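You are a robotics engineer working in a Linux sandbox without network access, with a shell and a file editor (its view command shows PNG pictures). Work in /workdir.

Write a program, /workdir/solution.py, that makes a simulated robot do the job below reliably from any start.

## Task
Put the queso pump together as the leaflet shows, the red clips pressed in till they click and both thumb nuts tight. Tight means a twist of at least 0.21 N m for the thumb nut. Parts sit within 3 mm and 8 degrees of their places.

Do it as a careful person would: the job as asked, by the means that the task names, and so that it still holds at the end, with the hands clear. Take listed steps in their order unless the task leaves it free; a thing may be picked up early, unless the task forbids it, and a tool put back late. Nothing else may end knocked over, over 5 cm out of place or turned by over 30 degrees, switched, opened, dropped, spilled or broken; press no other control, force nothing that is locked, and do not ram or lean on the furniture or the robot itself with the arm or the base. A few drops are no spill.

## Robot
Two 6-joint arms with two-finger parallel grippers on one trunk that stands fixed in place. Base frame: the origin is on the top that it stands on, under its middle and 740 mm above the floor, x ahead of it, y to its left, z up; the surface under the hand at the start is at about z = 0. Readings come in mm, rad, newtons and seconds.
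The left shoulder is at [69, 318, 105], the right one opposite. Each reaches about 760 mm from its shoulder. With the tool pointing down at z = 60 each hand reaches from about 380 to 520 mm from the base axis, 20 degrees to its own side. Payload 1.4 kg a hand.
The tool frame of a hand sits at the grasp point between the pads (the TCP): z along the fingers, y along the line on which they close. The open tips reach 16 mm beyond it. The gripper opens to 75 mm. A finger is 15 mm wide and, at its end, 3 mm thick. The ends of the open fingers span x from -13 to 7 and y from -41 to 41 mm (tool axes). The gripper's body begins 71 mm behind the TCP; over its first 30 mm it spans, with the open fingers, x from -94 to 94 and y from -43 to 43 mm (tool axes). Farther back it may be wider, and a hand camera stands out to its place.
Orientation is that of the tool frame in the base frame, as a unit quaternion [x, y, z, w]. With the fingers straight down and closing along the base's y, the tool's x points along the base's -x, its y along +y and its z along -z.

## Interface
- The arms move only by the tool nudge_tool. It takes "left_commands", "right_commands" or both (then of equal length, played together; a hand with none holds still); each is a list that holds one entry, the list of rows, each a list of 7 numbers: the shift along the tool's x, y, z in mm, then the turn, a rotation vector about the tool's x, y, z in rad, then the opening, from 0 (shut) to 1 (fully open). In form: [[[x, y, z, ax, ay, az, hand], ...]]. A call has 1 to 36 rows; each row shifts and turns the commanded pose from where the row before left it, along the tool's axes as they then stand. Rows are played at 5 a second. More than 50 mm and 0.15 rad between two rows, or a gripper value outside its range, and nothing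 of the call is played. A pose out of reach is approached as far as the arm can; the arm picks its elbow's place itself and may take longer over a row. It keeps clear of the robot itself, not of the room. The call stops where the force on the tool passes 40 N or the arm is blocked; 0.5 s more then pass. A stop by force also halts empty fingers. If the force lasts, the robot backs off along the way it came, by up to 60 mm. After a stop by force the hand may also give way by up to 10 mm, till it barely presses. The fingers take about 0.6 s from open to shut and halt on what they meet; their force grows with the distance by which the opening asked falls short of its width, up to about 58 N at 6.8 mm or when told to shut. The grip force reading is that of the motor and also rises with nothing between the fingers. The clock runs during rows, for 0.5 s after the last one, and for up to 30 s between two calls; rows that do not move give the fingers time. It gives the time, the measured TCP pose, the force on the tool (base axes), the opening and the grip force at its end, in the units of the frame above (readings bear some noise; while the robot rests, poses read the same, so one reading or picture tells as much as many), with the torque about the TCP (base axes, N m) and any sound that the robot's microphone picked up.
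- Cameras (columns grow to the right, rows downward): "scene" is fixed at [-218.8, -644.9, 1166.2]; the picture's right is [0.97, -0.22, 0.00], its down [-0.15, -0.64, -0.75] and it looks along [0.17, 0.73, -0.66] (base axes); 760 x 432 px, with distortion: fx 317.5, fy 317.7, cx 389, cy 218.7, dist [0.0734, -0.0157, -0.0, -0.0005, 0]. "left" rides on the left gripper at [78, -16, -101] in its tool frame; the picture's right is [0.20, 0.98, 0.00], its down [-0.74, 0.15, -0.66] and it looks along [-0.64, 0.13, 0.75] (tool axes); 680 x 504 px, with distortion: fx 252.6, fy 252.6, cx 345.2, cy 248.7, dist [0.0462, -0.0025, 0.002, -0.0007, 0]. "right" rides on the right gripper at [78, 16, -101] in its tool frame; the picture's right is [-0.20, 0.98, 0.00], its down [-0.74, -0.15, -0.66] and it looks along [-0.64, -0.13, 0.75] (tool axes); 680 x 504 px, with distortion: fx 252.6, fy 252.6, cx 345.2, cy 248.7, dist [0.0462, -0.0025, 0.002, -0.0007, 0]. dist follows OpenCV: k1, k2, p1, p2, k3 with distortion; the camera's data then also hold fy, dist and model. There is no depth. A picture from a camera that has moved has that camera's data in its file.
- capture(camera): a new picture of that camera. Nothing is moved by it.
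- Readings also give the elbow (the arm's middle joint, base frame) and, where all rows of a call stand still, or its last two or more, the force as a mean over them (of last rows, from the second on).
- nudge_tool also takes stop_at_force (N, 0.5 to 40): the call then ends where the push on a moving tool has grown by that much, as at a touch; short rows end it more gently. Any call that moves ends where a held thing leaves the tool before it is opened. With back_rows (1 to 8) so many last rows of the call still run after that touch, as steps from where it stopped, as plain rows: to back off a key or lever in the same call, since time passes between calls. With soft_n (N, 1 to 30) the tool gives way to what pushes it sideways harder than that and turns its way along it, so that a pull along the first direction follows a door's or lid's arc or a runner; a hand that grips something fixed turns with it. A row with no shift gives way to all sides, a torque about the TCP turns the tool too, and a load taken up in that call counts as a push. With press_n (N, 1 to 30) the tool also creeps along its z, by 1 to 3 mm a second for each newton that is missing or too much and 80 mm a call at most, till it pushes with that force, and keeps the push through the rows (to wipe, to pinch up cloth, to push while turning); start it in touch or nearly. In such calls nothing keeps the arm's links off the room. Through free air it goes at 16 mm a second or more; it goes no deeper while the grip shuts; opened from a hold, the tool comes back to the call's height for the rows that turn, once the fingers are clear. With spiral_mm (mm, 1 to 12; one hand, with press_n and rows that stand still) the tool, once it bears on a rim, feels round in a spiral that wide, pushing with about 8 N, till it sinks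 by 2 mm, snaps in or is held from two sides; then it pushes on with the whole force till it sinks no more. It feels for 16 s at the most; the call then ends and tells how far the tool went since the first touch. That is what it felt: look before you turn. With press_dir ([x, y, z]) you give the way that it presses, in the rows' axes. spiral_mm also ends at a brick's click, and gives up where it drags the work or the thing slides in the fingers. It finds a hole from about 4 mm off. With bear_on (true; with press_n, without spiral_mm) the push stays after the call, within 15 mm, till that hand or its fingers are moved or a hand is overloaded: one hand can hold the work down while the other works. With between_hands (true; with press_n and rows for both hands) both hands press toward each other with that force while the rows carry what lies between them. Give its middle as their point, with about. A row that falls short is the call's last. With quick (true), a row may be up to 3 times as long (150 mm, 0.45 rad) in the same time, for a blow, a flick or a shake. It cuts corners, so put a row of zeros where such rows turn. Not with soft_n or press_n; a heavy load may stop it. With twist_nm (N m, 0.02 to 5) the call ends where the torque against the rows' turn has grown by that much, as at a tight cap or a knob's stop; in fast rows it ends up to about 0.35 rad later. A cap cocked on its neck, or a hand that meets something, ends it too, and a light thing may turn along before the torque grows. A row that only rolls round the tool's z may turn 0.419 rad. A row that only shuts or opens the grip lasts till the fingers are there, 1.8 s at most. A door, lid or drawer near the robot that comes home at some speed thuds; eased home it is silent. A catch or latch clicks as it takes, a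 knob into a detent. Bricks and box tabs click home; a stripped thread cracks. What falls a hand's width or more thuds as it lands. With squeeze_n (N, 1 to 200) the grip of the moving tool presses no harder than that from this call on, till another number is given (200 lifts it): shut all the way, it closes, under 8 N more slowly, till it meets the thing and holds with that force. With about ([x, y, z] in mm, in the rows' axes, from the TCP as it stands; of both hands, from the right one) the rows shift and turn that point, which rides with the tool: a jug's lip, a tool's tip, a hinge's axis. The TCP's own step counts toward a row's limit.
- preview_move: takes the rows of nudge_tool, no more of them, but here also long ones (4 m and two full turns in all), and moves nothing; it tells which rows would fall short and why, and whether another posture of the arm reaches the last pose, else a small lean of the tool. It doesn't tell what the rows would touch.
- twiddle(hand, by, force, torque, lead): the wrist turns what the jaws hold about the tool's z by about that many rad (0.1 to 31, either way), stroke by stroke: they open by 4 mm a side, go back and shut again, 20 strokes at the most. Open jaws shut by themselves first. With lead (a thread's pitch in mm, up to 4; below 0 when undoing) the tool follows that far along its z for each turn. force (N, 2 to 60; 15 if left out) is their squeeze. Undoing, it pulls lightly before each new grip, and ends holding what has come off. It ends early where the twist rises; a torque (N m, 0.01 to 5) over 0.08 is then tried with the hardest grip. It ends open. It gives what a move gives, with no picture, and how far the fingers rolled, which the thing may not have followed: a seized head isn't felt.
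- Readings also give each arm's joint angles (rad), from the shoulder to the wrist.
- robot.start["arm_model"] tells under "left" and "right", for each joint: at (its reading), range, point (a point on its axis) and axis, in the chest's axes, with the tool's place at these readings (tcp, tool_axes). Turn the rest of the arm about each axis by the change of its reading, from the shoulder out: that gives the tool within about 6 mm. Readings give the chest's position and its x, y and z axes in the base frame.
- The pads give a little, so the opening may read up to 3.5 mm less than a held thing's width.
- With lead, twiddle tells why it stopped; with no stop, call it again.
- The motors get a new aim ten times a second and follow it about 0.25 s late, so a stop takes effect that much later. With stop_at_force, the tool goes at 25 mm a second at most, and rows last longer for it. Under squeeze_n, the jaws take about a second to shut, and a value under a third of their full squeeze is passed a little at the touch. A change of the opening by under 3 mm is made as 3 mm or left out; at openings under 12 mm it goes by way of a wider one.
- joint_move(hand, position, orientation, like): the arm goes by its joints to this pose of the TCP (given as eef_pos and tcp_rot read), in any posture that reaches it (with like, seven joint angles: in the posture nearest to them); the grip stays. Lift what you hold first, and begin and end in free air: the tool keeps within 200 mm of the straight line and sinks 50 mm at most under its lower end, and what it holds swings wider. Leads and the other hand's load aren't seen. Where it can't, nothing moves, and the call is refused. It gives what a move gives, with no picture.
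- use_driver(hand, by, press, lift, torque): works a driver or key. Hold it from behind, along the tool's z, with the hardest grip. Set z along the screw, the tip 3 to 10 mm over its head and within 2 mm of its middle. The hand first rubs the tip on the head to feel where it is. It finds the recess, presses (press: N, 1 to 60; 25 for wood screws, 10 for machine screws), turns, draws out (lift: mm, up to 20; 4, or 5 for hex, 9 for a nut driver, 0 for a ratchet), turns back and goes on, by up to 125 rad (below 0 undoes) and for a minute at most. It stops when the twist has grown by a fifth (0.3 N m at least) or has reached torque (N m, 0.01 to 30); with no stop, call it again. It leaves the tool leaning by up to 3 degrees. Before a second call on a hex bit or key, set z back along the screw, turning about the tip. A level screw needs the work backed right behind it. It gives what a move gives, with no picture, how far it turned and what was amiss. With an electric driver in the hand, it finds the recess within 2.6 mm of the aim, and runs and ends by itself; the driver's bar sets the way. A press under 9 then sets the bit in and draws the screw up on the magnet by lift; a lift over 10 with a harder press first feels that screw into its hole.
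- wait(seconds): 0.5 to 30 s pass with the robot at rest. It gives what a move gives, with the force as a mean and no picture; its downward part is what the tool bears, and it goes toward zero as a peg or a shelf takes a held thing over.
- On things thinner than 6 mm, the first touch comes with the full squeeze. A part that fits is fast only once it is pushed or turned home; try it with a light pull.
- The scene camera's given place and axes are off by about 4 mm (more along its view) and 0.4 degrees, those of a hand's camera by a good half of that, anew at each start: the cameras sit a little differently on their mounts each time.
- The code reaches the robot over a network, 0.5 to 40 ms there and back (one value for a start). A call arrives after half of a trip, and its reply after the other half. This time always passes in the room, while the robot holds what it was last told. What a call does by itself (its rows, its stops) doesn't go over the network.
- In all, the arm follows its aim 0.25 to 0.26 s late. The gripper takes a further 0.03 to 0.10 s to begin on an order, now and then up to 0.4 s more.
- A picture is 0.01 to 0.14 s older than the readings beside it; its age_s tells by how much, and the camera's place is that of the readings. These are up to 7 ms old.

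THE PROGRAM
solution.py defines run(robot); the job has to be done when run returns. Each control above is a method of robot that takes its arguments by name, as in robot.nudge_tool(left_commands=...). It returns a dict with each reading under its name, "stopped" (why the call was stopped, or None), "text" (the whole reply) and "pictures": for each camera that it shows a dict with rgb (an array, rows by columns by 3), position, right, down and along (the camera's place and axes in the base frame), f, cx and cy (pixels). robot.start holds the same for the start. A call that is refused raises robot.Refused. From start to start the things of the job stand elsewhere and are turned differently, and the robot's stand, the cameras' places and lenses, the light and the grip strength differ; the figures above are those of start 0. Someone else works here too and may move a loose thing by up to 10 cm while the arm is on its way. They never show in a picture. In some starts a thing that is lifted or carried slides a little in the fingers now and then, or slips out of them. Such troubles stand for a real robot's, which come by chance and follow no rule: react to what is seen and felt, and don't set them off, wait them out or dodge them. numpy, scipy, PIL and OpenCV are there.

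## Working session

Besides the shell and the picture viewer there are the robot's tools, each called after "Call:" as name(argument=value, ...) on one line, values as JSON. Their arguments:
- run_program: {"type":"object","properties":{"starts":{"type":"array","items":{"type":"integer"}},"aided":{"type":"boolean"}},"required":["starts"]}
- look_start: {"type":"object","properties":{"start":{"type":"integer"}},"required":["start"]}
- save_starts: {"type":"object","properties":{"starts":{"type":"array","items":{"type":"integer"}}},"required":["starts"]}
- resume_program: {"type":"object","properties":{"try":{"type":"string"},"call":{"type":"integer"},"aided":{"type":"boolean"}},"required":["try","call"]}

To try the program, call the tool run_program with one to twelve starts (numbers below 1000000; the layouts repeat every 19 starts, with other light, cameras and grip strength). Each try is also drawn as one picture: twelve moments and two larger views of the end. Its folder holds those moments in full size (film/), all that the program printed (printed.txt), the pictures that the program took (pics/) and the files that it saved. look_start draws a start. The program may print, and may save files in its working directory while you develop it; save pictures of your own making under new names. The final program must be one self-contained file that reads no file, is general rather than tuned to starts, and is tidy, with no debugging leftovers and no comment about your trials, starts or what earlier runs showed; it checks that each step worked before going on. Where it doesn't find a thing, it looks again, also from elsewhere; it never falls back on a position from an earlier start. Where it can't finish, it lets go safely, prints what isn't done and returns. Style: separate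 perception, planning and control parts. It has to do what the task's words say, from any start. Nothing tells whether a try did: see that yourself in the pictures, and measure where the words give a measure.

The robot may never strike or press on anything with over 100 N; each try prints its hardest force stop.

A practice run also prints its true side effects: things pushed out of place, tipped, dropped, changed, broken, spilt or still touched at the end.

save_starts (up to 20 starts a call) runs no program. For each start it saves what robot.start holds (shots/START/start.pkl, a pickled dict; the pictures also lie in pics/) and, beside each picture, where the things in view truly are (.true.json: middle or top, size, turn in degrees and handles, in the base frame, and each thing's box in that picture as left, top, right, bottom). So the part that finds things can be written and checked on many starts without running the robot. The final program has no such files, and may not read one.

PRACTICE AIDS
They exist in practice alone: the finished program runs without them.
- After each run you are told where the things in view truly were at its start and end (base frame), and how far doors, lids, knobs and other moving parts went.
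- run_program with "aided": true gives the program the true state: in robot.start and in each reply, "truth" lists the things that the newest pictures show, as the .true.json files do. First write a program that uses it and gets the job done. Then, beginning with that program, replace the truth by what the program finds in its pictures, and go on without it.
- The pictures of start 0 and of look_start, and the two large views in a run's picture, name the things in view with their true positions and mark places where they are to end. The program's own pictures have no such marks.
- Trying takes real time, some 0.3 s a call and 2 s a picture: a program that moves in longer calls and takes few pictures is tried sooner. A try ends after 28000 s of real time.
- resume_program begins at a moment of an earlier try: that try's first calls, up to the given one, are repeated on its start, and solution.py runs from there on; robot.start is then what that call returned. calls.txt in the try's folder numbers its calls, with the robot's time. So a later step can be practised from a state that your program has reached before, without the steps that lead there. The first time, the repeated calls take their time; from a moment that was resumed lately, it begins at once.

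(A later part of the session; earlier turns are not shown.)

```bash
cd /workdir; cat src/40_picture.py src/42_housing.py src/44_site.py
```

```text
# ----------------------------------------------------------------------------------------------
# Perception: pictures and edges
# ----------------------------------------------------------------------------------------------

def stated_pose(shot):
    """The pose of a camera as the robot states it."""
    pose = shift(shot['position'])
    left, _, right = np.linalg.svd(np.array([shot['right'], shot['down'], shot['along']], float).T)
    pose[:3, :3] = left @ right
    return pose


class Picture:
    """A picture with its lens; one from a hand also keeps the readings of that moment."""

    def __init__(self, shot, arm=None, motors=None, heading=None, opening=None):
        self.rgb = np.asarray(shot['rgb'])
        self.size = np.array(self.rgb.shape[1::-1])
        self.focus = np.array([shot['f'], shot.get('fy', shot['f'])], float)
        self.centre = np.array([shot['cx'], shot['cy']], float)
        self.distortion = np.array(shot.get('dist', np.zeros(5)), float)
        self.stated = stated_pose(shot)
        self.arm, self.motors, self.heading, self.opening = arm, motors, heading, opening
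        self.place_camera()

    @staticmethod
    def imagined(arm, joints):
        """A stand-in for the picture that an arm would take in a posture."""
        picture = copy(arm.sample_picture)
        picture.arm, picture.motors, picture.heading, picture.opening = arm, joints - arm.errors[:6], 0.0, FULL_OPENING
        picture.place_camera()
        return picture

    def place_camera(self):
        """Works out the camera's pose from the arm's calibration as it now stands."""
        self.pose = self.stated
        if self.arm:
            self.tool = self.arm.tool(self.motors + self.arm.slip(self.motors, self.heading))
            self.pose = self.tool @ self.arm.camera
        self.from_world = inverse(self.pose)

    @property
    def eye(self):
        return place_of(self.pose)

    def pixels(self, points):
        """Where points show; those behind the camera fall far outside the picture."""
        local = apply(self.from_world, points)
        flat = local[..., :2] / np.maximum(local[..., 2:], 0.01)
        x, y = np.moveaxis(np.clip(flat, -3, 3), -1, 0)
        k1, k2, p1, p2, k3 = self.distortion
        r2 = np.minimum(x * x + y * y, 4)
        gain = 1 + r2 * (k1 + r2 * (k2 + r2 * k3))
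        bent = np.stack([x * gain + 2 * p1 * x * y + p2 * (r2 + 2 * x * x),
                         y * gain + 2 * p2 * x * y + p1 * (r2 + 2 * y * y)], axis=-1)
        return np.clip(flat, -9, 9) * self.focus + (bent - np.clip(flat, -3, 3)) * self.focus + self.centre

    def shows(self, points, screens=()):
        """Whether points lie in the picture, hidden neither by the hand nor by (body, pose) screens."""
        pixels = self.pixels(points)
        shown = ((pixels > 3) & (pixels < self.size - 4)).all(-1)
        screens = [(body, pose, 0.0) for body, pose in screens]
        if self.arm:
            screens.append((hand_body(round(self.opening)), self.tool, 0.8))
        for body, pose, grown in screens:
            back = inverse(pose)
            shown[shown] = ~body.hides(apply(back, points[shown]), apply(back, self.eye), grown)
        return shown

    def sample(self, pixels, image=None, smooth=cv2.INTER_LINEAR):
        """An image's values at a two-dimensional array of pixel places."""
        image = self.rgb if image is None else image
        return cv2.remap(image, pixels.astype('f4'), None, smooth, borderMode=cv2.BORDER_REPLICATE).astype('f4')

    def edges_of(self, body, pose, screens=()):
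        """A body's edge points in view: their places, pixels, normals and lengths in the picture."""
        points, pieces = body.edges(apply(inverse(pose), self.eye))
        points, pieces = apply(pose, points), pieces @ pose[:3, :3].T
        shown = self.shows(points, screens)
        points, pixels = points[shown], self.pixels(points[shown])
        along = (self.pixels(points + pieces[shown] / 10) - pixels) * 10
        return points, pixels, unit(along)[:, ::-1] * (-1, 1), norm(along, axis=1)

    def nearest_edges(self, pixels, normals, span):
        """How far along each normal the likeliest edge within a span lies, and how clear it is."""
        offsets = np.arange(-span - 1, span + 1.01, 0.5)
        line = pixels[:, None] + offsets[:, None] * normals[:, None]
        aside = (normals[:, ::-1] * (-1, 1))[:, None]
        left, middle, right = (self.sample(line + k * aside, smooth=cv2.INTER_CUBIC) for k in (-1, 0, 1))
        profile = (left + middle + right) / 3
        across = norm(profile[:, 2:] - profile[:, :-2], axis=2)
        lengthwise = norm(left - right, axis=2)[:, 2:-2] / 2
        before, here, after = across[:, :-2], across[:, 1:-1], across[:, 2:]
        contrast = (here - 0.8 * lengthwise - 1.5) / (4 + 0.06 * profile[:, 2:-2].mean(2))
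        clarity = np.where((here >= before) & (here >= after), np.maximum(contrast, 0), 0)
        best = (np.sqrt(clarity) * np.exp(-0.5 * (offsets[2:-2] / (0.55 * span)) ** 2)).argmax(1)
        before, here, after, clarity = (a[np.arange(len(best)), best] for a in (before, here, after, clarity))
        between_samples = 0.25 * (before - after) / np.minimum(before - 2 * here + after, -1e-6)
        return offsets[2:-2][best] + np.clip(between_samples, -0.3, 0.3), np.minimum(clarity, 1)


class EdgeSearch:
    """Tells how well edge points match a picture, for every shift of up to reach pixels."""

    DIRECTIONS = 8

    def __init__(self, picture, pixels, reach):
        self.reach = reach
        self.low = np.maximum(pixels.min(0).astype(int), 0) - reach - 1
        high = np.maximum(np.minimum(pixels.max(0).astype(int), picture.size) + reach + 3, self.low + 2 * reach + 2)
        grid = np.stack(np.meshgrid(*map(np.arange, self.low, high)), -1)
        window = cv2.GaussianBlur(picture.sample(grid), (0, 0), 0.7)
        gx, gy = (cv2.Sobel(window, -1, *order, scale=1 / 8) for order in ((1, 0), (0, 1)))
        xx, xy, yy = ((a * b).sum(2) for a, b in ((gx, gx), (gx, gy), (gy, gy)))
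        slopes = np.array([np.sqrt(np.maximum(xx * c * c + 2 * xy * c * s + yy * s * s, 0))
                           for c, s in ring(1, around(self.DIRECTIONS) / 2)], 'f4')
        clear = np.maximum(slopes - np.roll(slopes, self.DIRECTIONS // 2, 0) - 1, 0)
        maps = np.tanh(clear / (5 + 0.09 * window.mean(2)))
        self.windows = np.lib.stride_tricks.sliding_window_view(maps, (2 * reach + 1,) * 2, axis=(1, 2))

    def scores(self, pixels, normals, lengths):
        """The length of edge that is matched, by the shift's row and column."""
        x, y = np.clip(np.round(pixels - self.low).astype(int) - self.reach, 0, np.subtract(self.windows.shape[2:0:-1], 1)).T
        angles = np.arctan2(normals[:, 1], normals[:, 0])
        direction = np.round(angles / np.pi * self.DIRECTIONS).astype(int) % self.DIRECTIONS
        return np.tensordot(lengths.astype('f4'), self.windows[direction, y, x], 1)


@dataclass
class Fit:
    """A body's pose as pictures give it, and the share of its edges that they bear out."""
    pose: np.ndarray
    support: float = 0.0
    length: float = 0.0
    information: np.ndarray = None

    @property
    def merit(self):
        """Ranks rival fits: edges that are borne out count for it, those that are not against."""
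        return (self.support - 0.3) * self.length


def fit_edges(body, pose, pictures, spread, spans=(4, 3, 2, 2), screens=(), axes=np.eye(4), prior=None):
    """Moves a body till its edges lie on those of the pictures.

    spread says how far it may turn about and shift along the given axes from the prior pose.
    Several pictures may each be off by a little, as their cameras are not placed exactly.
    """
    prior = pose if prior is None else prior
    count = len(pictures)
    to_axes = np.kron(np.eye(2), axes[:3, :3].T) / np.asarray(spread, float)[:, None]
    stiffness = np.eye(6 + 2 * count) * (1.0 if count > 1 else 1e6)
    stiffness[:6, :6] = to_axes.T @ to_axes
    nudges = np.zeros((count, 2))
    for span in spans:
        middle, rates, misses, clarity, lengths = apply(pose, body.middle), [], [], [], []
        for index, picture in enumerate(pictures):
            points, pixels, normals, length = picture.edges_of(body, pose, screens)
            if len(points):
                miss, clear = picture.nearest_edges(pixels + nudges[index], normals, span)
                local = apply(picture.from_world, points)
                slope = np.c_[normals, -np.sum(normals * local[:, :2], 1) / local[:, 2]]
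                slope = (slope * picture.focus[0] / local[:, 2:]) @ picture.pose[:3, :3].T
                rate = np.c_[np.cross(points - middle, slope), slope, np.zeros((len(points), 2 * count))]
                rate[:, 6 + 2 * index:8 + 2 * index] = normals
                rates.append(rate), misses.append(miss), clarity.append(clear), lengths.append(length)
        if not rates:
            return Fit(pose)
        rates, misses, clarity, lengths = map(np.concatenate, (rates, misses, clarity, lengths))
        strain = np.r_[step_between(prior, pose, body.middle), nudges.ravel()]
        step = np.zeros(len(strain))
        for _ in range(4):
            agreement = 1 / (1 + ((misses - rates @ step) / (0.25 * span)) ** 2)
            weights = clarity * agreement ** 2 * np.minimum(lengths / 3, 1) / (0.15 * span) ** 2
            information = rates.T @ (rates * weights[:, None])
            step = np.linalg.solve(information + stiffness, rates.T @ (weights * misses) - stiffness @ strain)
        pose, nudges = moved(pose, step[:6], middle), nudges + step[6:].reshape(-1, 2)
    borne_out = clarity * np.exp(-0.5 * ((misses - rates @ step) / 0.7) ** 2)
    return Fit(pose, lengths @ borne_out / lengths.sum(), lengths.sum(), information[:6, :6])


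def slide_onto_edges(body, pose, picture, reach, screens=(), scales=(1,), yaws=(0,)):
    """A body's pose, swung about the camera by up to reach pixels to where its edges match best.

    Its distance from the camera is tried at the given scales, and its turn with the given yaws.
    """
    points, pixels, normals, lengths = picture.edges_of(body, pose, screens)
    if len(points) < 10:
        return pose
    middle = points.mean(0)
    changes = [moved(np.eye(4), np.r_[yaw * Z, (scale - 1) * (middle - picture.eye)], middle) for scale in scales for yaw in yaws]
    pixels = picture.pixels(apply(np.array(changes), points))
    search = EdgeSearch(picture, np.vstack(pixels), reach)
    scores = np.array([search.scores(variant, normals, lengths) for variant in pixels])
    best, row, column = np.unravel_index(scores.argmax(), scores.shape)
    local = apply(picture.from_world, middle)
    offset = np.r_[(np.array([column, row]) - reach) / picture.focus, 0]
    return picture.pose @ turn_between(unit(local), unit(local + offset * local[2])) @ picture.from_world @ changes[best] @ pose


class Grid:
    """Cells on a level plane, onto which pictures are laid out as seen from above."""

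    def __init__(self, low, high, cell):
        self.low, self.cell = np.asarray(low, float), cell
        self.places = np.stack(np.meshgrid(*(np.arange(a, b, cell) for a, b in zip(low, high)), indexing='ij'), -1)

    def lay_out(self, picture, height, screens=(), steep=0.4):
        """The colours that a picture shows for the cells at a height, and where it sees them steeply enough."""
        points = np.dstack([self.places, np.broadcast_to(height, self.places.shape[:2])])
        shown = picture.shows(points.reshape(-1, 3), screens).reshape(points.shape[:2])
        toward = picture.eye - points
        return picture.sample(picture.pixels(points)), shown & (toward[..., 2] > steep * norm(toward, axis=2))

    def stamp(self, outlines, radius):
        """A square pattern of cells around the origin, 1 within the convex outlines."""
        half = int(radius / self.cell)
        pattern = np.zeros((2 * half + 1, 2 * half + 1), 'f4')
        for outline in outlines:
            cells = np.round((outline[:, ::-1] / self.cell + half) * 16).astype('i4')
            cv2.fillConvexPoly(pattern, cv2.convexHull(cells), 1, shift=4)
        return pattern

    def clear(self, values, corners):
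        """Sets the values of the cells within a convex outline to zero."""
        cells = np.round((corners - self.low)[:, ::-1] / self.cell).astype('i4')
        cv2.fillConvexPoly(values, cv2.convexHull(cells), 0)

    def best_match(self, values, pattern, yaws):
        """The score and the level pose with which a pattern matches the cells' values best."""
        best = (-np.inf, None)
        for yaw in yaws:
            spin = cv2.getRotationMatrix2D((len(pattern) // 2,) * 2, yaw / DEG, 1)
            scores = cv2.filter2D(values, -1, cv2.warpAffine(pattern, spin, pattern.shape), borderType=cv2.BORDER_CONSTANT)
            if scores.max() > best[0]:
                cell = np.unravel_index(scores.argmax(), scores.shape)
                best = (scores.max(), shift((*self.places[cell], 0)) @ turn(Z, yaw))
        return best
# ----------------------------------------------------------------------------------------------
# Perception: the board and the housing, and the arms' calibration on them
# ----------------------------------------------------------------------------------------------

FREE = (0.15, 0.15, 0.15, 30, 30, 30)
LEVEL = (1e-3, 1e-3, 0.2, 30, 30, 0.1)
FIXED = (1e-3, 1e-3, 1e-3, 0.1, 0.1, 0.1)
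WORK_AREA = ((30, -560), (560, 780))


def is_brown(colours):
    red, green, blue = np.moveaxis(colours + 4, -1, 0)
    return (red > 1.42 * blue) & (red > 1.15 * green) & (red < 1.7 * green) & (green > 1.12 * blue)


def search_board(pictures):
    """The board's pose, from where brown gives way to other colours; None if nowhere."""
    grid = Grid(np.subtract(WORK_AREA[0], (0, 60)), WORK_AREA[1], 4.0)
    votes, views = 0.0, 0.5
    for picture in pictures:
        colours, shown = grid.lay_out(picture, BOARD_TOP, steep=0.4 if picture.arm else 0.15)
        votes, views = votes + np.where(is_brown(colours), 1, -1) * shown, views + shown
    rims = [grid.stamp([rectangle(-out, 330, -330 - out, 330 + out)], 490) for out in (-30, 0, 30)]
    pattern = 2 * rims[1] - rims[0] - rims[2]
    score, near_edge = grid.best_match((votes / views).astype('f4'), pattern, np.arange(-14, 15) * DEG)
    return near_edge @ shift(270 * X) if score > 0.15 * np.abs(pattern).sum() else None


def sight(body, guess, picture, reach, screens=()):
    """A large body's fit in one picture near a guessed pose, or None if it doesn't show clearly."""
    wide = (np.arange(0.88, 1.13, 0.04), np.arange(-8, 9, 4) * DEG) if reach > 12 else ()
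    start = slide_onto_edges(body, guess, picture, reach, screens, *wide) if reach else guess
    spans = (6, 4, 3, 2, 2) if wide else (4, 3, 2, 2)
    fit = fit_edges(body, start, [picture], FREE if reach else np.divide(FREE, 10), spans, screens)
    return fit if fit.support > 0.6 and fit.length > 350 else None


def search_housing(pictures, board):
    """Looks all over the board for the bright rim of the race; gives the best picture and fit."""
    grid = Grid(place_of(board)[:2] - (330, 380), place_of(board)[:2] + (110, 380), 3.0)
    rim = grid.stamp([solid[:, :2] for solid in HOUSING.solids if solid[:, 2].max() == RACE_TOP], 125)
    rim = cv2.GaussianBlur(rim, (0, 0), 0.7) - cv2.GaussianBlur(rim, (0, 0), 2.5)
    for height in BOARD_TOP + np.array([0, 16, -16]):
        matches = []
        for picture in pictures:
            colours, shown = grid.lay_out(picture, height + RACE_TOP, [(LEAFLET, board @ LEAFLET_ON_BOARD)])
            light = np.log(colours[..., 2] + 10)
            ridges = np.clip((light - cv2.GaussianBlur(light, (0, 0), 3)) / 0.2, -1, 1) * shown
            matches.append((*grid.best_match(ridges.astype('f4'), rim, around(48)), picture))
        matches.sort(key=lambda match: -match[0])
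        found = [(picture, sight(HOUSING, shift(height * Z) @ pose, picture, 16)) for _, pose, picture in matches[:5]]
        found = [(picture, fit) for picture, fit in found if fit and fit.support > 0.75]
        if found:
            return max(found, key=lambda pair: pair[1].support * pair[1].length ** 0.2)
    return None, None


class Calibration:
    """Fits an arm's errors, and the poses of some landmarks, to that arm's sightings of them."""

    UNEXPLAINED = np.diag(np.r_[np.full(3, 0.09 * DEG), np.full(3, 0.3)] ** 2)

    def __init__(self, arm):
        self.arm = arm
        self.poses, self.guesses, self.spreads = {}, {}, {}
        self.sightings = []

    def landmark(self, body, pose, spread):
        self.poses[body], self.guesses[body], self.spreads[body] = pose, pose, spread

    def add(self, body, picture, fit):
        to_camera = np.kron(np.eye(2), picture.from_world[:3, :3])
        doubt = to_camera @ np.linalg.inv(fit.information + 1e-4 * np.eye(6)) @ to_camera.T
        point = apply(inverse(fit.pose) @ picture.pose, 200 * Z)
        lever = np.eye(6)
        lever[3:, :3] = np.cross(np.eye(3), (picture.from_world @ fit.pose)[:3, :3] @ (point - body.middle)).T
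        whiten = np.linalg.cholesky(np.linalg.inv(4 * lever @ doubt @ lever.T + self.UNEXPLAINED)).T
        self.sightings.append((body, picture, picture.from_world @ fit.pose, point, whiten))

    def misses(self, unknowns):
        """What the sightings leave unexplained with these errors and steps of the landmarks."""
        self.arm.errors, steps = np.split(unknowns, [len(self.arm.USUAL)])
        for (body, guess), step in zip(self.guesses.items(), steps.reshape(-1, 6)):
            self.poses[body] = moved(guess, step, place_of(guess))
        bodies, pictures, seen, points, whiten = zip(*self.sightings)
        motors, headings = np.array([p.motors for p in pictures]), np.array([p.heading for p in pictures])
        cameras = self.arm.tool(motors + self.arm.slip(motors, headings)) @ self.arm.camera
        expected = inverse(cameras) @ np.array([self.poses[body] for body in bodies])
        misses = step_between(seen @ shift(points), expected @ shift(points), np.zeros(3))
        return (np.array(whiten) @ misses[..., None])[..., 0]

    def solve(self):
        steps = [step_between(guess, self.poses[body], np.zeros(3)) for body, guess in self.guesses.items()]
        unknowns = np.concatenate([self.arm.errors, *steps])
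        usual = np.r_[self.arm.USUAL, np.zeros(6 * len(steps))]
        spread = np.concatenate([self.arm.SPREAD, *self.spreads.values()])
        for attempt in range(3):
            misses = self.misses(unknowns)
            trust = 1 / np.sqrt(1 + np.sum(misses ** 2, 1, keepdims=True) / 16) if attempt else 1.0
            rates = np.array([(trust * (self.misses(unknowns + 1e-3 * probe) - misses) / 1e-3).ravel()
                              for probe in np.diag(spread)]).T
            pull = rates.T @ (trust * misses).ravel() + (unknowns - usual) / spread
            unknowns = unknowns - spread * np.linalg.solve(rates.T @ rates + np.eye(len(spread)), pull)
        self.misses(unknowns)

    def pictures_of(self, wanted):
        return [picture for body, picture, *_ in self.sightings if body is wanted]

    def use_housing(self, pictures):
        """Adds each picture that shows the housing, those nearest to a known posture first."""
        waiting = [picture for picture in pictures if picture not in self.pictures_of(HOUSING)]
        while waiting:
            known = np.array([picture.motors for picture in self.pictures_of(HOUSING)])
            picture = min(waiting, key=lambda other: norm(known - other.motors, axis=1).min())
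            waiting.remove(picture)
            picture.place_camera()
            fit = sight(HOUSING, self.poses[HOUSING], picture, 26 if len(known) < 4 else 12)
            if fit:
                self.add(HOUSING, picture, fit)
                self.solve()
        for picture in pictures:
            picture.place_camera()

    def use_board(self, pictures, screens):
        """Adds the board's edges as each picture shows them."""
        self.sightings = [sighting for sighting in self.sightings if sighting[0] is not BOARD]
        for picture in pictures:
            fit = sight(BOARD, self.poses[BOARD], picture, 0, screens)
            if fit:
                self.add(BOARD, picture, fit)
        self.solve()
        for picture in pictures:
            picture.place_camera()
# ----------------------------------------------------------------------------------------------
# Perception: what is known of the work place
# ----------------------------------------------------------------------------------------------

@dataclass(eq=False)
class Part:
    kind: Kind
    pose: np.ndarray
    seat: int = None                 # the index of its seat, once it is put in
    tight: bool = False
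    close_ups: tuple = ()            # pictures that show it from near by, as it now lies

    @property
    def middle(self):
        return apply(self.pose, self.kind.body.middle)


@dataclass
class Site:
    board: np.ndarray
    housing: np.ndarray = None
    surveyed: bool = False
    parts: list = field(default_factory=list)       # all that are not in a hand
    heaps: list = field(default_factory=list)       # outline and height of each layer of cloth

    @property
    def leaflet(self):
        return self.board @ LEAFLET_ON_BOARD

    @property
    def furniture(self):
        return [(HOUSING, self.housing), (LEAFLET, self.leaflet)]

    @property
    def area(self):
        """The corners of the ground on which parts may lie."""
        return place_of(self.board)[:2] - (400, 450), place_of(self.board)[:2] + (160, 450)

    def seat(self, kind, index):
        """Where a part is to go; the rotor's pins lie as the play on its shaft has left them."""
        for part in self.parts:
            if kind is ROLLER and part.kind is ROTOR and part.seat is not None:
                return part.pose @ inverse(ROTOR.seats[0]) @ kind.seats[index]
        return self.housing @ kind.seats[index]

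    def open_seats(self, kind):
        taken = [part.seat for part in self.parts if part.kind is kind]
        return [index for index in range(len(kind.seats)) if index not in taken]

    def loose(self, kind=None):
        return [part for part in self.parts if part.seat is None and kind in (None, part.kind)]

    def move_housing(self, pose):
        """Takes a new pose of the housing, which carries along what is mounted in it."""
        for part in self.parts:
            if part.seat is not None:
                part.pose = pose @ inverse(self.housing) @ part.pose
        self.housing = pose

    def bodies(self, without=None):
        """The housing and the parts, as (body, pose) pairs."""
        return [(HOUSING, self.housing)] + [(part.kind.body, part.pose) for part in self.parts if part is not without]

    def screens(self, point, without=None):
        """What may hide something at a point."""
        return [(body, pose) for body, pose in self.bodies(without)
                if norm(apply(pose, body.middle) - point) < body.radius + 120]

    def inside_board(self, points):
        """How far points lie inside the board's edge; below zero if off the board."""
        flat = (points[..., :2] - place_of(self.board)[:2]) @ self.board[:2, :2]
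        return (np.array([270, 330]) - np.abs(flat)).min(-1)

    def surface(self, points):
        """The height of the board, or of the table beside it."""
        return np.where(self.inside_board(points) > 2, BOARD_TOP, 0.0)

    def depth(self, kind, poses):
        """How deep a part would stick in the board or the table; below zero if it floats."""
        skin = apply(poses, kind.skin)
        return (self.surface(skin) - skin[..., 2]).max(-1)

    def settled(self, kind, poses):
        """Poses raised or lowered till the part touches the board or the table."""
        return shift(np.multiply.outer(self.depth(kind, poses), Z)) @ poses
```

```bash
cd /workdir; cat src/46_parts.py src/48_tracking.py
```

```text
# ----------------------------------------------------------------------------------------------
# Perception: loose parts
# ----------------------------------------------------------------------------------------------

def has_colour(name, colours):
    """Which cells of a laid-out picture have a colour; white and black go by the surroundings."""
    red, green, blue = np.moveaxis(colours + 4, -1, 0)
    if name == 'red':
        return (red > 1.9 * green) & (red > 1.9 * blue)
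    if name == 'blue':
        return (blue > 1.25 * red) & (blue > 1.1 * green)
    if name == 'golden':
        return (green > 1.68 * blue) & (red > green) & (red < 1.8 * green)
    if name == 'white':
        surroundings = cv2.morphologyEx(green, cv2.MORPH_OPEN, np.ones((17, 17)))
        return (green > 1.25 * surroundings) & (red < 1.3 * blue) & (blue < 1.1 * red)
    surroundings = cv2.morphologyEx(green, cv2.MORPH_CLOSE, np.ones((37, 37)))
    black = (green < 0.66 * surroundings) & (red < 1.4 * blue) & (blue < 1.2 * red)
    return black if name == 'black' else black | has_colour('golden', colours)


class Mosaic:
    """Pictures of an area, laid out as seen from above."""

    def __init__(self, pictures, site, area, cell=2.0):
        self.grid, self.views = Grid(*area, cell), []
        self.floor = BOARD_TOP * np.clip(1 + site.inside_board(self.grid.places) / 18, 0, 1)
        coarse = Grid(*area, 6.0)
        points = np.dstack([coarse.places, site.surface(coarse.places) + 12])
        for picture in pictures:
            shown = coarse.lay_out(picture, points[..., 2], site.furniture)[1]
            weight = shown * np.minimum(1, 250 / norm(points - picture.eye, axis=2)) ** 2
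            self.views.append((picture, cv2.resize(weight.astype('f4'), self.floor.shape[::-1])))

    def share(self, colour, heights):
        """For each cell, the share of the views in which it has a colour; near views count more."""
        points = np.dstack([self.grid.places, np.broadcast_to(heights, self.floor.shape)])
        votes, views = 0.0, 0.15
        for picture, weight in self.views:
            pixels = picture.pixels(points[::3, ::3])
            pixels = cv2.warpAffine(pixels, np.eye(2, 3) * 3, weight.shape[::-1], borderMode=cv2.BORDER_REPLICATE)
            votes, views = votes + weight * has_colour(colour, picture.sample(pixels)), views + weight
        return (votes / views).astype('f4')


def find_cloth(pictures, site):
    """Layers of the large red heap, from where all views agree on it."""
    centre = place_of(site.board)[:2]
    mosaic = Mosaic(pictures, site, (centre - (400, 700), centre + (200, 520)), 6.0)
    heaps, below = [], 1
    for height in range(10, 170, 25):
        red = mosaic.share('red', height) > 0.6
        below = cv2.morphologyEx(red.astype('u1') & below, cv2.MORPH_OPEN, np.ones((9, 9)))
        for outline in cv2.findContours(below, cv2.RETR_EXTERNAL, cv2.CHAIN_APPROX_SIMPLE)[0]:
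            heaps.append((mosaic.grid.places[outline[:, 0, 1], outline[:, 0, 0]], height + 12))
    return heaps


def search_parts(kind, count, mosaic, site):
    """Looks for up to so many more parts of a kind, and enters them in the site."""
    grid, pictures = mosaic.grid, [picture for picture, _ in mosaic.views]
    colour, marks, height = kind.mark
    share = mosaic.share(colour, (BOARD_TOP if kind.large else mosaic.floor) + height)
    taken = [apply(part.pose, solid) for part in site.parts for solid in part.kind.body.solids]
    taken += [apply(site.leaflet @ shift(-18 * X), LEAFLET.corners)]
    taken += [ring(68, around(12), foot[:2]) for foot in (*FOOT.values(), np.zeros(2))]
    for corners in taken + [outline for outline, _ in site.heaps[:1] if colour == 'red']:
        grid.clear(share, corners[:, :2])
    inner = grid.stamp(marks, norm(np.vstack(marks), axis=1).max() + 16)
    outer = cv2.dilate(inner, np.ones((13, 13))) - cv2.dilate(inner, np.ones((5, 5)))
    pattern = inner / inner.sum() - outer / outer.sum()
    fits = []
    for _ in range(count + 5):
        score, spot = grid.best_match(share, pattern, around(90) if kind.large else [0])
        if score < 0.12 or sum(fit.support > 0.6 for fit in fits) == count:
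            break
        fit = locate(kind, spot, pictures, site)
        known = [part.middle for part in site.parts] + [apply(other.pose, kind.body.middle) for other in fits]
        if fit and all(norm(middle - apply(fit.pose, kind.body.middle)) > 12 for middle in known):
            fits.append(fit)
            grid.clear(share, apply(fit.pose, kind.body.corners)[:, :2])
        for mark in marks:
            grid.clear(share, apply(spot, lifted(mark, 0))[:, :2])
    site.parts += [Part(kind, fit.pose) for fit in sorted(fits, key=lambda fit: -fit.support)[:count]]


def best_views(middle, radius, pictures, screens, count=4):
    """The nearest pictures that show most of a ball, from directions that differ."""
    probes = middle + 0.6 * radius * np.vstack([np.eye(3), -np.eye(3)[:2], np.zeros(3)])
    toward = np.array([picture.eye for picture in pictures]) - middle
    worth = np.array([picture.shows(probes, screens).mean() ** 3 for picture in pictures]) / norm(toward, axis=1)
    worth[worth < max(0.3 * worth.max(), 4e-4)] = 0
    chosen = []
    while len(chosen) < count and worth.any():
        best = worth.argmax()
        chosen.append(pictures[best])
        worth *= np.clip(norm(unit(toward) - unit(toward[best]), axis=1) / 0.5, 0, 1)
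    return chosen


def likeliest(body, poses, pictures, reach, screens=(), count=4):
    """Those of some poses whose edges match best, each shifted by up to reach (x, y, z) to do so."""
    offsets = np.stack(np.meshgrid(*(np.linspace(-r, r, 2 * round(r / 1.5) + 1) for r in reach)), -1).reshape(-1, 3)
    middles = apply(poses, body.middle)
    totals = np.zeros((len(poses), len(offsets)))
    for picture in pictures:
        moves = np.round(picture.pixels(middles.mean(0) + offsets) - picture.pixels(middles.mean(0))).astype(int)
        search = EdgeSearch(picture, np.vstack(picture.pixels(apply(poses, body.corners))), np.abs(moves).max() + 1)
        for total, pose in zip(totals, poses):
            _, pixels, normals, lengths = picture.edges_of(body, pose, screens)
            scores = cv2.dilate(search.scores(pixels, normals, lengths), np.ones((2, 2))) - 0.3 * lengths.sum()
            total += scores[moves[:, 1] + search.reach, moves[:, 0] + search.reach]
    return [shift(offsets[totals[best].argmax()]) @ poses[best] for best in np.argsort(-totals.max(1))[:count]]


def at_rest(kind, fit, pictures, screens, site):
    """A fit made again on the condition that the part rests flat; None if it doesn't."""
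    ups = [fit.pose[:3, :3] @ kind.symmetries[:, :3, :3] @ rest[2, :3] for rest in kind.rests]
    up = max(np.vstack(ups), key=lambda direction: direction[2])
    middle = apply(fit.pose, kind.body.middle)
    if not kind.alike and abs(fit.pose[2, 2]) < 0.5:
        up = unit(Z - fit.pose[:3, 2] * fit.pose[2, 2])
    flat = site.settled(kind, moved(fit.pose, np.r_[turn_of(turn_between(up, Z)), 0, 0, 0], middle))
    if up[2] < np.cos(14 * DEG) or norm(apply(flat, kind.body.middle) - middle) > 8:
        return None
    resting = fit_edges(kind.body, flat, pictures, (0.003, 0.003, 0.2, 8, 8, 0.5), (4, 3, 2, 2), screens)
    return resting if resting.support > fit.support - 0.06 else None


def above_ground(kind, fit, pictures, screens, site):
    """A fit made again, nearer to the camera, if it has the part sticking in the ground."""
    depth = site.depth(kind, fit.pose)
    if depth < 1:
        return fit
    toward = unit(np.mean([picture.eye for picture in pictures], 0) - place_of(fit.pose))
    return fit_edges(kind.body, shift(depth * toward / toward[2]) @ fit.pose, pictures, (0.06, 0.06, 0.1, 3, 3, 0.4), (4, 3, 2, 2), screens)


def truest_twin(kind, fit, pictures, screens):
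    """Of a fit and those of the turns that look much like it, the one that is borne out best."""
    about = shift(kind.body.middle)
    fits = [fit_edges(kind.body, fit.pose @ about @ twin @ inverse(about), pictures, (0.1, 0.1, 0.1, 3, 3, 3), (4, 3, 2, 2), screens)
            for twin in kind.twins]
    return max([fit] + fits, key=lambda other: other.merit)


def locate(kind, spot, pictures, site):
    """The fit of a part that lies about a spot, however it is turned; None if there is none."""
    body = kind.body
    middle = apply(spot, body.middle * kind.large) * (1, 1, 0)
    middle[2] = site.surface(middle) + body.middle[2]
    screens = site.screens(middle)
    views = best_views(middle, body.radius, pictures, screens)
    if not views:
        return None
    if kind.large:
        flat = turn(Z, yaw_of(spot) + np.array([-3, 0, 3, 177, 180, 183]) * DEG)
        leaning = np.vstack([turn(axis, 6 * DEG) @ flat[1::3] for axis in lifted(ring(1, around(6)), 0)])
    else:
        flat, leaning = kind.lying(12 * DEG), kind.tumbled(20 * DEG)
    best = Fit(spot)
    for turns, reach in ((flat, (9, 9, 3)), (leaning, (9, 9, 6))):
        best = best_fit(body, site.settled(kind, kind.laid(turns, middle, 0)), views, reach, screens, best)
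        if best.support > 0.6 and abs(site.inside_board(middle)) > body.radius + 8:
            break
    else:
        nudged = [moved(best.pose, np.r_[axis, 0, 0, 0], apply(best.pose, body.middle))
                  for axis in np.vstack([np.eye(3), -np.eye(3)]) * 2.5 / body.radius]
        best = best_fit(body, np.array(nudged), views, (3, 3, 3), screens, best)
    best = truest_twin(kind, best, views, screens)
    resting = at_rest(kind, best, views, screens, site)
    propped = abs(site.inside_board(middle)) < body.radius + 8
    if best.support < (0.55 if resting or propped else 0.72):
        return None
    best = resting or above_ground(kind, best, views, screens, site)
    if kind is COVER:
        best.pose = max(best.pose, best.pose @ turn(Z, np.pi), key=lambda pose: skirt_shine(pose, pictures, screens))
    return best


def best_fit(body, poses, views, reach, screens, rival):
    fits = [fit_edges(body, pose, views, (0.25, 0.25, 0.25, 5, 5, 5), (4, 3, 3, 2, 2), screens)
            for pose in likeliest(body, poses, views[:3], reach, screens)]
    return max(fits + [rival], key=lambda fit: fit.merit)


def skirt_shine(pose, pictures, screens):
    """How clearly a line shows on the cover's plate where its skirt would lie behind it."""
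    def skirt(radius):
        half = np.vstack([ring(radius, np.linspace(25, 60, 20) * DEG), np.c_[np.linspace(-50, -25, 20), np.full(20, radius)]])
        return apply(pose, lifted(np.vstack([half, half * (1, -1)]), 24))
    lines = np.array([skirt(radius) for radius in (47, 51, 53, 57)])
    shine = 0.0
    for picture in best_views(apply(pose, 24 * Z), 60, pictures, screens, 6):
        inner, first, second, outer = np.log(picture.sample(picture.pixels(lines))[..., 2] + 5)
        shine += np.clip(first + second - inner - outer, -0.05, 0.05)[picture.shows(lines[1], screens)].sum() ** 2
    return shine
# ----------------------------------------------------------------------------------------------
# Perception: following things that have been found
# ----------------------------------------------------------------------------------------------

def follow_housing(picture, site, held=()):
    """The housing's pose as a picture shows it.  If it has been moved, the site is told."""
    screens = [(part.kind.body, part.pose) for part in site.parts] + list(held)
    start = slide_onto_edges(HOUSING, site.housing, picture, 6, screens)
    fit = fit_edges(HOUSING, start, [picture], (0.004, 0.004, 0.02, 3, 3, 0.8), (4, 3, 2, 2), screens, prior=site.housing)
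    if fit.length < 300:
        return site.housing
    if fit.support < 0.5:
        raise Astray('the housing is not where it was')
    step = step_between(site.housing, fit.pose, 70 * Z) * (0, 0, 1, 1, 1, 0)
    if norm(step * (0, 0, 80, 1, 1, 0)) > 1.0:
        site.move_housing(moved(site.housing, step, place_of(site.housing)))
    return fit.pose


def register(picture, site, held=()):
    """Puts a picture's camera where the housing in it says; gives the way back to the arm's frame."""
    back = follow_housing(picture, site, held)
    back = back @ inverse(site.housing)
    picture.pose, picture.tool = inverse(back) @ picture.pose, inverse(back) @ picture.tool
    picture.from_world = inverse(picture.pose)
    return back


def follow_rotor(pictures, site, held=()):
    """Corrects the pose of the mounted rotor within its play; its rollers go along."""
    rotor = next(part for part in site.parts if part.kind is ROTOR)
    screens = site.screens(rotor.middle, rotor) + list(held)
    fit = fit_edges(ROTOR.body, rotor.pose, pictures, (0.002, 0.002, 0.02, 0.25, 0.25, 0.1), (3, 2, 2), screens)
    if fit.support > 0.4:
        for part in site.parts:
            if part.kind is ROLLER and part.seat is not None:
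                part.pose = fit.pose @ inverse(rotor.pose) @ part.pose
        rotor.pose = fit.pose


def follow_part(part, pictures, site, twins=False):
    """Corrects the pose of a loose part from pictures; tells whether the last one still shows it."""
    kind, screens = part.kind, site.screens(part.middle, part)
    start = likeliest(kind.body, part.pose[None], pictures, (7.5, 7.5, 0), screens)[0]
    fit = fit_edges(kind.body, start, pictures, (0.06, 0.06, 0.1, 3, 3, 1.5), (5, 4, 3, 2, 2), screens)
    if twins:
        fit = truest_twin(kind, fit, pictures, screens)
    fit = at_rest(kind, fit, pictures, screens, site) or above_ground(kind, fit, pictures, screens, site)
    last = fit_edges(kind.body, fit.pose, pictures[-1:], (0.03, 0.03, 0.03, 2, 2, 1), (4, 3, 2), screens)
    there = fit.support > 0.56 and (last.support > 0.45 or last.length < 40)
    if there:
        part.pose = fit.pose
    return there


def follow_held(kind, grasp, picture):
    """The grasp as a picture shows it, which differs if the part has slid; None if it's gone."""
    pose = picture.tool @ inverse(grasp.pose)
    stayed = fit_edges(kind.body, pose, [picture], (0.006, 0.006, 0.006, 0.3, 0.3, 0.3), (3, 2, 2))
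    best = fit_edges(kind.body, pose, [picture], (0.05, 0.15, 0.05, 3, 1, 3), (6, 4, 3, 2, 2), axes=picture.tool)
    if best.support < 0.65:
        pinch = apply(picture.tool, 10 * Z)
        tried = np.array([moved(pose, np.r_[angle * picture.tool[:3, 1], 0, 0, 0], pinch)
                          for angle in np.arange(-60, 61, 4 if kind.large else 10) * DEG])
        fits = [fit_edges(kind.body, start, [picture], (0.05, 0.15, 0.05, 3, 1, 3), (4, 3, 2, 2), axes=picture.tool)
                for start in likeliest(kind.body, tried, [picture], (9, 9, 0))]
        best = max(fits + [best], key=lambda fit: fit.merit)
    if stayed.support > best.support - 0.06:
        best = stayed
    return Grasp(inverse(best.pose) @ picture.tool, grasp.width, 0.0, grasp.mounting_cost) if best.support > 0.42 else None


def first_held(reach, kind, picture):
    """The grasp just after the fingers have shut, when the part still has its old height."""
    planned, found = inverse(reach.grasp.pose), inverse(picture.tool) @ reach.pose
    step = step_between(planned, found, kind.body.middle) * (0, 1, 0, 1, 0, 1)
    pose = picture.tool @ moved(planned, step, apply(planned, kind.body.middle))
    fit = fit_edges(kind.body, pose, [picture], (0.012, 0.012, 0.05, 2, 2, 0.5), (5, 4, 3, 2, 2))
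    return Grasp(inverse(fit.pose if fit.support > 0.5 else pose) @ picture.tool, reach.grasp.width, 0.0, reach.grasp.mounting_cost)


def fit_at_seat(part, seat, pictures, site):
    """The fit of a part that has been put in: in its seat, or wherever it has stuck on the way."""
    kind, screens = part.kind, site.screens(part.middle, part)
    higher = shift(np.outer(np.arange(0, kind.entry + 5, 2.5), site.housing[:3, 2])) @ seat
    fits = [fit_edges(kind.body, start, pictures, (0.03, 0.03, 0.06, 0.7, 0.7, 1.5), (4, 3, 2, 2), screens)
            for start in [part.pose, *likeliest(kind.body, higher, pictures, (1.5, 1.5, 0), screens, 2)]]
    return max(fits, key=lambda fit: fit.support + 0.08 * (fit is fits[0]))
```

```bash
cd /workdir; cat src/50_terrain.py src/55_grasping.py
```

```text
# ----------------------------------------------------------------------------------------------
# Planning: free space and paths
# ----------------------------------------------------------------------------------------------

class Terrain:
    """The height of everything that a hand must stay above, on a grid of 1 mm."""

    CORNER = np.array([-250.0, -950.0])
    CELLS = (1100, 1900)

    UNSEEN = 135.0

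    def __init__(self, site, arms=(), without=None):
        """arms holds a model and a posture for each arm that is in the way."""
        self.heights = np.full(self.CELLS, self.UNSEEN, 'f4')
        self.widened = {}
        if site.surveyed:
            known = apply(site.board, lifted(rectangle(-800, 600, -540, 540), 0))[:, :2] - self.CORNER
            cv2.fillConvexPoly(self.heights, known[:, ::-1].astype('i4'), 0)
            for body, pose in [(BOARD, site.board)] + site.bodies(without):
                self.add(body, pose)
            for outline, top in site.heaps:
                self.add_prism(outline, top)
        doubt = 4 if site.surveyed else 40
        depth, half_width, height = LEAFLET.corners.max(0)
        for x in np.arange(0, depth, 6):
            strip = rectangle(x - doubt, depth + 60, -half_width - doubt, half_width + doubt)
            self.add_prism(apply(site.leaflet, lifted(strip, 0))[:, :2], BOARD_TOP + (x + 6) * height / depth)
        self.add_disc(np.zeros(2), 54, 900)
        for foot in FOOT.values():
            self.add_disc(foot, 42, 75)
            self.add_prism(foot[:2] + rectangle(-36, 36, -98, 98), 55)
        for model, joints in arms:
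            places = place_of(model.foot @ np.array(link_frames(joints)))
            for start, end in zip(places, places[1:]):
                self.add_prism(np.vstack([ring(75, around(12), start[:2]), ring(75, around(12), end[:2])]), 900)

    def add(self, body, pose):
        for corners in body.solids:
            corners = apply(pose, corners)
            self.add_prism(corners[:, :2], corners[:, 2].max())

    def add_disc(self, centre, radius, top):
        self.add_prism(ring(radius, around(16), centre[:2]), top)

    def add_prism(self, corners, top):
        cells = corners - self.CORNER - 0.5
        low = np.clip(cells.min(0).astype(int) - 1, 0, self.CELLS)
        high = np.clip(cells.max(0).astype(int) + 3, 0, self.CELLS)
        window = self.heights[low[0]:high[0], low[1]:high[1]]
        if window.size:
            outline = cv2.convexHull(np.round((cells - low)[:, ::-1] * 16).astype('i4'))
            np.maximum(window, cv2.fillConvexPoly(np.zeros_like(window), outline, float(top), shift=4), out=window)

    def height_near(self, points, radius):
        """The greatest height within a radius of each point."""
        cell = 1 if radius < 5 else 2 if radius < 14 else 5
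        if radius not in self.widened:
            pooled = cv2.dilate(self.heights, np.ones((cell, cell)), anchor=(0, 0))[::cell, ::cell]
            size = 2 * round(radius / cell) + 1
            self.widened[radius] = cv2.dilate(pooled, cv2.getStructuringElement(cv2.MORPH_ELLIPSE, (size, size)))
        heights = self.widened[radius]
        rows, columns = (np.clip(((points[..., axis] - self.CORNER[axis]) / cell).astype('i4'), 0, size - 1)
                         for axis, size in enumerate(heights.shape))
        return heights[rows, columns]

    def clears(self, points, beside, above):
        """Whether all points of each set keep these gaps."""
        return (points[..., 2] > self.height_near(points, beside) + above).all(-1)


@lru_cache(maxsize=None)
def hand_points(side, opening):
    """Points on a hand: close together on the ends of the fingers, farther apart on the rest."""
    ends = fingers_body(opening, FINGER[:4]).skin(3.0)
    rest = hand_body(opening, FINGER[3:])
    camera = Body()
    lens = np.array([78, -16 if side == 'left' else 16, -101])
    housing = np.vstack([lifted(rectangle(-21, 21, -21, 21), z) for z in (0, -23)])
    camera.solid(apply(shift(lens) @ turn(Y, -40 * DEG), housing), lifted(rectangle(0, 6, -20, 20), -110))
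    return ends.astype('f4'), np.vstack([rest.skin(12.0), camera.skin(12.0)]).astype('f4')


class Navigator:
    """Tells for one arm which postures are free, and finds paths between them."""

    TRANSIT = 14
    RISE = 10.0

    def __init__(self, model, terrain):
        self.model, self.terrain = model, terrain

    def free(self, joints, opening, gap, above=None, load=None):
        """For each posture, whether the hand and the points of its load keep a gap to all else."""
        above = gap if above is None else above
        frames = [(self.model.foot @ frame).astype('f4') for frame in link_frames(joints)]
        wrist = np.stack([apply(frames[2], (150, 0, 40)), place_of(frames[3]), place_of(frames[4]),
                          apply(frames[4], (0, 0, 55))], axis=1)
        ends, rest = hand_points(self.model.side, round(opening))
        free = self.terrain.clears(wrist, 42, 40)
        for points, beside, over in ((rest, gap + 6, above + 2), (ends, gap, above), (load, gap + 2, above)):
            if points is not None and free.any():
                turns = np.swapaxes(frames[6][free, :3, :3], 1, 2)
                points = points.astype('f4') @ turns + frames[6][free, None, :3, 3]
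                free[free] = self.terrain.clears(points, beside, over)
        if free.any():
            on_upper_arm = apply(inverse(frames[1][free]) @ frames[6][free], rest[::3])
            on_upper_arm[..., 2] -= np.clip(on_upper_arm[..., 2], 0, LINKS[2, 2])
            free[free] = norm(on_upper_arm, axis=-1).min(-1) > 42 + gap / 2
        return free

    def in_reach(self, joints, room=0.05):
        """Whether postures keep off the joints' limits, and the wrist off the arm's own axis."""
        with np.errstate(invalid='ignore'):
            pitches = np.cumsum(joints[..., 1:4], -1)
            out = (LINKS[1, 0] + LINKS[2, 2] * np.sin(pitches[..., 0]) + LINKS[3, 0] * np.cos(pitches[..., 1])
                   + LINKS[3, 2] * np.sin(pitches[..., 1]) + LINKS[4, 0] * np.cos(pitches[..., 2]))
            return (self.model.room(joints) > room) & (out > 45) & (joints[..., 2] > -1.05)

    def above(self, tool, height):
        """The posture at a height over a pose, or as near to that as the arm gets."""
        postures = self.model.solve(shift(np.outer(np.arange(0, height + 1, 5), way_up(tool))) @ tool)
        return postures[np.cumprod(self.in_reach(postures, 0.03)).sum() - 1]

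    def aloft(self, postures, opening, gap, load):
        """Whether postures are fit to travel in: free, and above any part that was moved unseen."""
        tips = apply(self.model.tool(postures), FINGERTIP)
        return tips[:, 2].min() > BOARD_TOP + 26 + gap and self.free(postures, opening, gap, load=load).all()

    def ascent(self, joints, opening, load):
        """Postures that lead up from one, and aside if need be, until there is room to travel."""
        path = [joints]
        while len(path) < 25:
            if self.aloft(path[-1][None], opening, self.TRANSIT, load):
                return path
            tool = self.model.tool(path[-1])
            higher = self.model.solve(shift(self.RISE * way_up(tool)) @ tool)
            path.append(higher if self.in_reach(higher, 0.02) else self.model.raised(path[-1], self.RISE))
        for by in (20, 40, 70):
            for count in range(4, len(path), 3):
                aside = self.model.solve(shift(lifted(ring(by, around(8)), 0)) @ self.model.tool(path[count]))
                for posture in aside[self.in_reach(aside, 0.02)]:
                    if self.aloft(np.array([posture]), opening, self.TRANSIT, load):
                        return path[:count + 1] + [posture]
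        return path[:8]

    def passable(self, path, opening, load):
        postures = between(np.array(path), 0.04)
        return (self.model.room(postures) > 0).all() and self.aloft(postures, opening, self.TRANSIT - 4, load)

    def route(self, start, goal, opening, load=None):
        """A path of postures that rises from the start and comes straight down on the goal."""
        up, down = self.ascent(start, opening, load), self.ascent(goal, opening, load)
        for vias in self.detours(up[-1], down[-1]):
            if self.passable([up[-1], *vias, down[-1]], opening, load):
                return np.array(up + vias + down[::-1])
        raise Setback('no free path for the ' + self.model.side + ' arm')

    def detours(self, start, goal):
        """Ever longer ways round whatever lies between two postures."""
        yield []
        for height in (25, 50, 80, 120, 170):
            first, middle, last = (self.model.raised(q, height) for q in (start, (start + goal) / 2, goal))
            yield from ([middle], [first], [last], [first, last], [first, middle, last])
        chance = np.random.default_rng(0)
        for _ in range(300):
            aloft = np.array([0, -0.3, 0.2, 1.1, 0, 0]) + chance.normal(0, 0.3, 6)
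            first, last = (np.r_[q[0], aloft[1:5], q[5]] for q in (start, goal))
            lift = chance.uniform(0, 80)
            yield [self.model.raised(start, lift), first, last, self.model.raised(goal, lift)]


def way_up(tools):
    """The steepest direction in which fingers can leave what lies between them."""
    closing = tools[..., :3, 1]
    return unit(Z - closing * closing[..., 2:])


def between(path, step):
    """A path of postures with more of them put in, so that no joint moves by more than a step."""
    lengths = np.r_[0, np.cumsum(np.abs(np.diff(path, axis=0)).max(1))]
    return along(path, lengths, np.union1d(lengths, np.arange(0, lengths[-1], step)))


def along(path, lengths, stations):
    return np.column_stack([np.interp(stations, lengths, angles) for angles in path.T])
# ----------------------------------------------------------------------------------------------
# Planning: grasps, and places to put a part down and take it anew
# ----------------------------------------------------------------------------------------------

@dataclass(eq=False)
class Reach:
    """An arm at a part: the part's pose, the grasp, and how far the fingers may open there."""
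    cost: float
    side: str = None
    pose: np.ndarray = None
    grasp: Grasp = None
    opening: float = None
    seat: int = None
    lift: float = 0.0                # how far above its place the part has to be let go

    @property
    def tool(self):
        return self.pose @ self.grasp.pose


class Reaches:
    """What it costs one arm to have a part in each of some poses with each of some grasps."""

    FITS = ((14, 4, 2.0, 0.0), (12, 3, 0.8, 0.5), (7, 2, 0.8, 1.2), (5, 1, 0.3, 3.0))   # slack, gap beside and below, cost

    def __init__(self, navigator, kind, poses, grasps, rise, slant=6 * DEG, mounting=False):
        """The arm must also get higher by rise; the fingers' line may leave the level by slant."""
        self.side, self.grasps = navigator.model.side, grasps
        self.poses = poses[:, None] @ kind.symmetries
        tools = self.poses[:, :, None] @ np.array([grasp.pose for grasp in grasps])
        lean, tip = np.pi - tilt_of(tools), np.arcsin(np.abs(tools[..., 2, 1]).clip(0, 1))
        upright = self.poses[..., None, 2, 2] > (0.9 if mounting and not kind.reversible else -2)
        index = np.nonzero((lean < 62 * DEG) & (tip < slant) & upright)
        tools = tools[index]
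        postures = np.array([navigator.model.solve(shift(up * way_up(tools)) @ tools) for up in (0, rise / 2, rise)])
        costs = (np.array([grasp.cost + mounting * grasp.mounting_cost for grasp in grasps])[index[2]]
                 + (lean[index] / (24 * DEG if mounting else 45 * DEG)) ** 3 + (tip[index] / (20 * DEG)) ** 2
                 + 0.04 / np.maximum(navigator.model.room(postures).min(0), 0.03))
        self.index, self.postures = index, postures[-1]
        widths = np.array([grasp.width for grasp in grasps])[index[2]]
        waiting = navigator.in_reach(postures).all(0)
        self.costs, self.openings = np.full(lean.shape, np.inf), np.zeros(lean.shape)
        for slack, beside, below, cost in self.FITS:
            for width in np.unique(widths[waiting]):
                free = waiting & (widths == width)
                for height in postures[:2]:
                    free[free] = navigator.free(height[free], width + slack, beside, below)
                waiting &= ~free
                found = tuple(axis[free] for axis in index)
                self.costs[found], self.openings[found] = costs[free] + cost, width + slack

    def by_pose(self, onward):
        """For each pose the least cost, given what each grasp costs from there on."""
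        return (self.costs.min(1) + onward).min(1, initial=np.inf)

    def by_grasp(self, onward):
        """For each grasp the least cost, given what each pose costs from there on."""
        return (self.costs.min(1) + np.reshape(onward, (-1, 1))).min(0, initial=np.inf)

    def cheapest(self, onward=0.0, arm=None, count=25):
        """The cheapest reaches; onward is added to the table of costs, as is the arm's way there."""
        costs = self.costs + onward
        if arm and arm.side == self.side:
            costs = costs + np.minimum(self.ways(arm.aim), 0.4)
        elif arm:
            costs = costs + 0.8
        order = np.argsort(costs, axis=None)[:count]
        return [Reach(costs[index], self.side, self.poses[index[:2]], self.grasps[index[2]], self.openings[index], index[0])
                for index in zip(*np.unravel_index(order, costs.shape)) if np.isfinite(costs[index])]

    def ways(self, joints):
        ways = np.zeros(self.costs.shape)
        ways[self.index] = 1.5 * np.nan_to_num(np.abs(self.postures - joints).max(1))
        return ways


class Planner:
    """Finds the cheapest chain of grasps that brings a part of one kind to an open seat."""

    REGRASP = 3.0
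    GOOD_ENOUGH = 6.0
    LIFTS = (0.0, 2.0, 4.5)

    def __init__(self, site, navigators, kind):
        self.site, self.navigators, self.kind = site, navigators, kind
        self.open_seats, self.terrain = site.open_seats(kind), next(iter(navigators.values())).terrain

    def at_seats(self, side, grasps, lift=0.0):
        seats = shift(lift * Z) @ np.array([self.site.seat(self.kind, index) for index in self.open_seats])
        return Reaches(self.navigators[side], self.kind, seats, grasps, self.kind.entry + 10 - lift, mounting=True)

    def at_stops(self, side, grasps, lift=0.0):
        return Reaches(self.navigators[side], self.kind, shift(lift * Z) @ self.stops, grasps, 25)

    def spots(self):
        """Roomy places on the board, spread over what the arms reach with ease."""
        centre = place_of(self.site.board)[:2]
        places = Grid(centre - (260, 320), centre + (60, 320), 10.0).places.reshape(-1, 2)
        room = np.zeros(len(places))
        for radius in range(25, 110, 15):
            room[self.terrain.height_near(places, radius) < BOARD_TOP + 3] = radius
        room[self.site.inside_board(places) < 45] = 0
        radii = np.array([norm(places - navigator.model.foot[:2, 3], axis=1) for navigator in self.navigators.values()])
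        spots = []
        for wanted in [*np.abs(radii - 260), *np.abs(radii - 340), *np.abs(radii - 300), radii.max(0), radii.max(0)]:
            worth = np.where(room >= 40, room - 0.4 * wanted, -np.inf)
            if np.isfinite(worth.max()):
                spots.append(places[worth.argmax()])
                room[norm(places - spots[-1], axis=1) < 70] = 0
        return spots

    @cached_property
    def stops(self):
        """The poses in which the part may be put down on its way."""
        turns = self.kind.lying(30 * DEG)
        poses = np.vstack([self.kind.laid(turns, spot, BOARD_TOP) for spot in self.spots()] + [np.zeros((0, 4, 4))])
        return poses[self.terrain.clears(apply(poses, self.kind.skin), 8, -2)]

    @cached_property
    def mounting(self):
        """For each arm, what it costs to put the part in with each grasp."""
        return {side: self.at_seats(side, self.kind.grasps).by_grasp(0) for side in self.navigators}

    @cached_property
    def by_stops(self):
        """The cost still to come at each stop, and with each grasp of each arm."""
        tables = {side: self.at_stops(side, self.kind.grasps) for side in self.navigators}
        holding = dict(self.mounting)
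        for _ in range(4):
            lying = self.REGRASP + np.min([tables[side].by_pose(holding[side]) for side in tables], axis=0)
            holding = {side: np.minimum(holding[side], tables[side].by_grasp(lying)) for side in tables}
        return lying, holding

    def picks(self, pose, sides, working):
        """The best ways to take the part where it lies."""
        tables = [Reaches(self.navigators[side], self.kind, self.kind.tidied(pose)[None], self.kind.grasps, 25, 40 * DEG)
                  for side in sides or self.navigators]
        reaches = [reach for table in tables for reach in table.cheapest(self.mounting[table.side], working)]
        if not any(reach.cost < self.GOOD_ENOUGH for reach in reaches) and len(self.stops):
            reaches = [reach for table in tables for reach in table.cheapest(self.by_stops[1][table.side], working)]
        return reaches

    def places(self, arm, grasp, to_seat=True):
        """Where best to take the part that an arm holds: to a seat, or to a stop."""
        def lowered(reaches, lift, seats):
            return [replace(reach, cost=reach.cost + lift / 2, pose=shift(-lift * Z) @ reach.pose,
                            seat=seats and seats[reach.seat], lift=lift) for reach in reaches]

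        reaches = []
        for lift in self.LIFTS if to_seat else ():
            reaches += lowered(self.at_seats(arm.side, [grasp], lift).cheapest(), lift, self.open_seats)
        if not any(reach.cost < self.GOOD_ENOUGH for reach in reaches) and len(self.stops):
            onward = np.minimum(self.by_stops[0], 50)[:, None, None]
            for lift in self.LIFTS:
                reaches += lowered(self.at_stops(arm.side, [grasp], lift).cheapest(onward), lift, None)
        return sorted(reaches, key=lambda reach: reach.cost)

    def stroke(self, seat, working):
        """The best stroke for a nut: an arm, its opening, and the tool's poses in clockwise order."""
        best, grasps = (np.inf,), [grasp for grasp in self.kind.grasps if not grasp.cost]
        for side, navigator in self.navigators.items():
            table = Reaches(navigator, self.kind, (seat @ shift(2 * Z))[None], grasps, 24, mounting=True)
            count = len(self.kind.symmetries)
            for length in range(2, count // 2 + 2):
                runs = (np.arange(count)[:, None] - np.arange(length)) % count
                costs = table.costs[0, runs].max(1) + 24 / (length - 1) + 0.5 * (side != working.side)
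                first, which = np.unravel_index(costs.argmin(), costs.shape)
                if costs[first, which] < best[0]:
                    best = (costs[first, which], side, table.openings[0, runs[first], which].min(),
                            table.poses[0, runs[first]] @ grasps[which].pose)
        if len(best) == 1:
            raise Setback('no hand can turn it')
        return best[1:]
```

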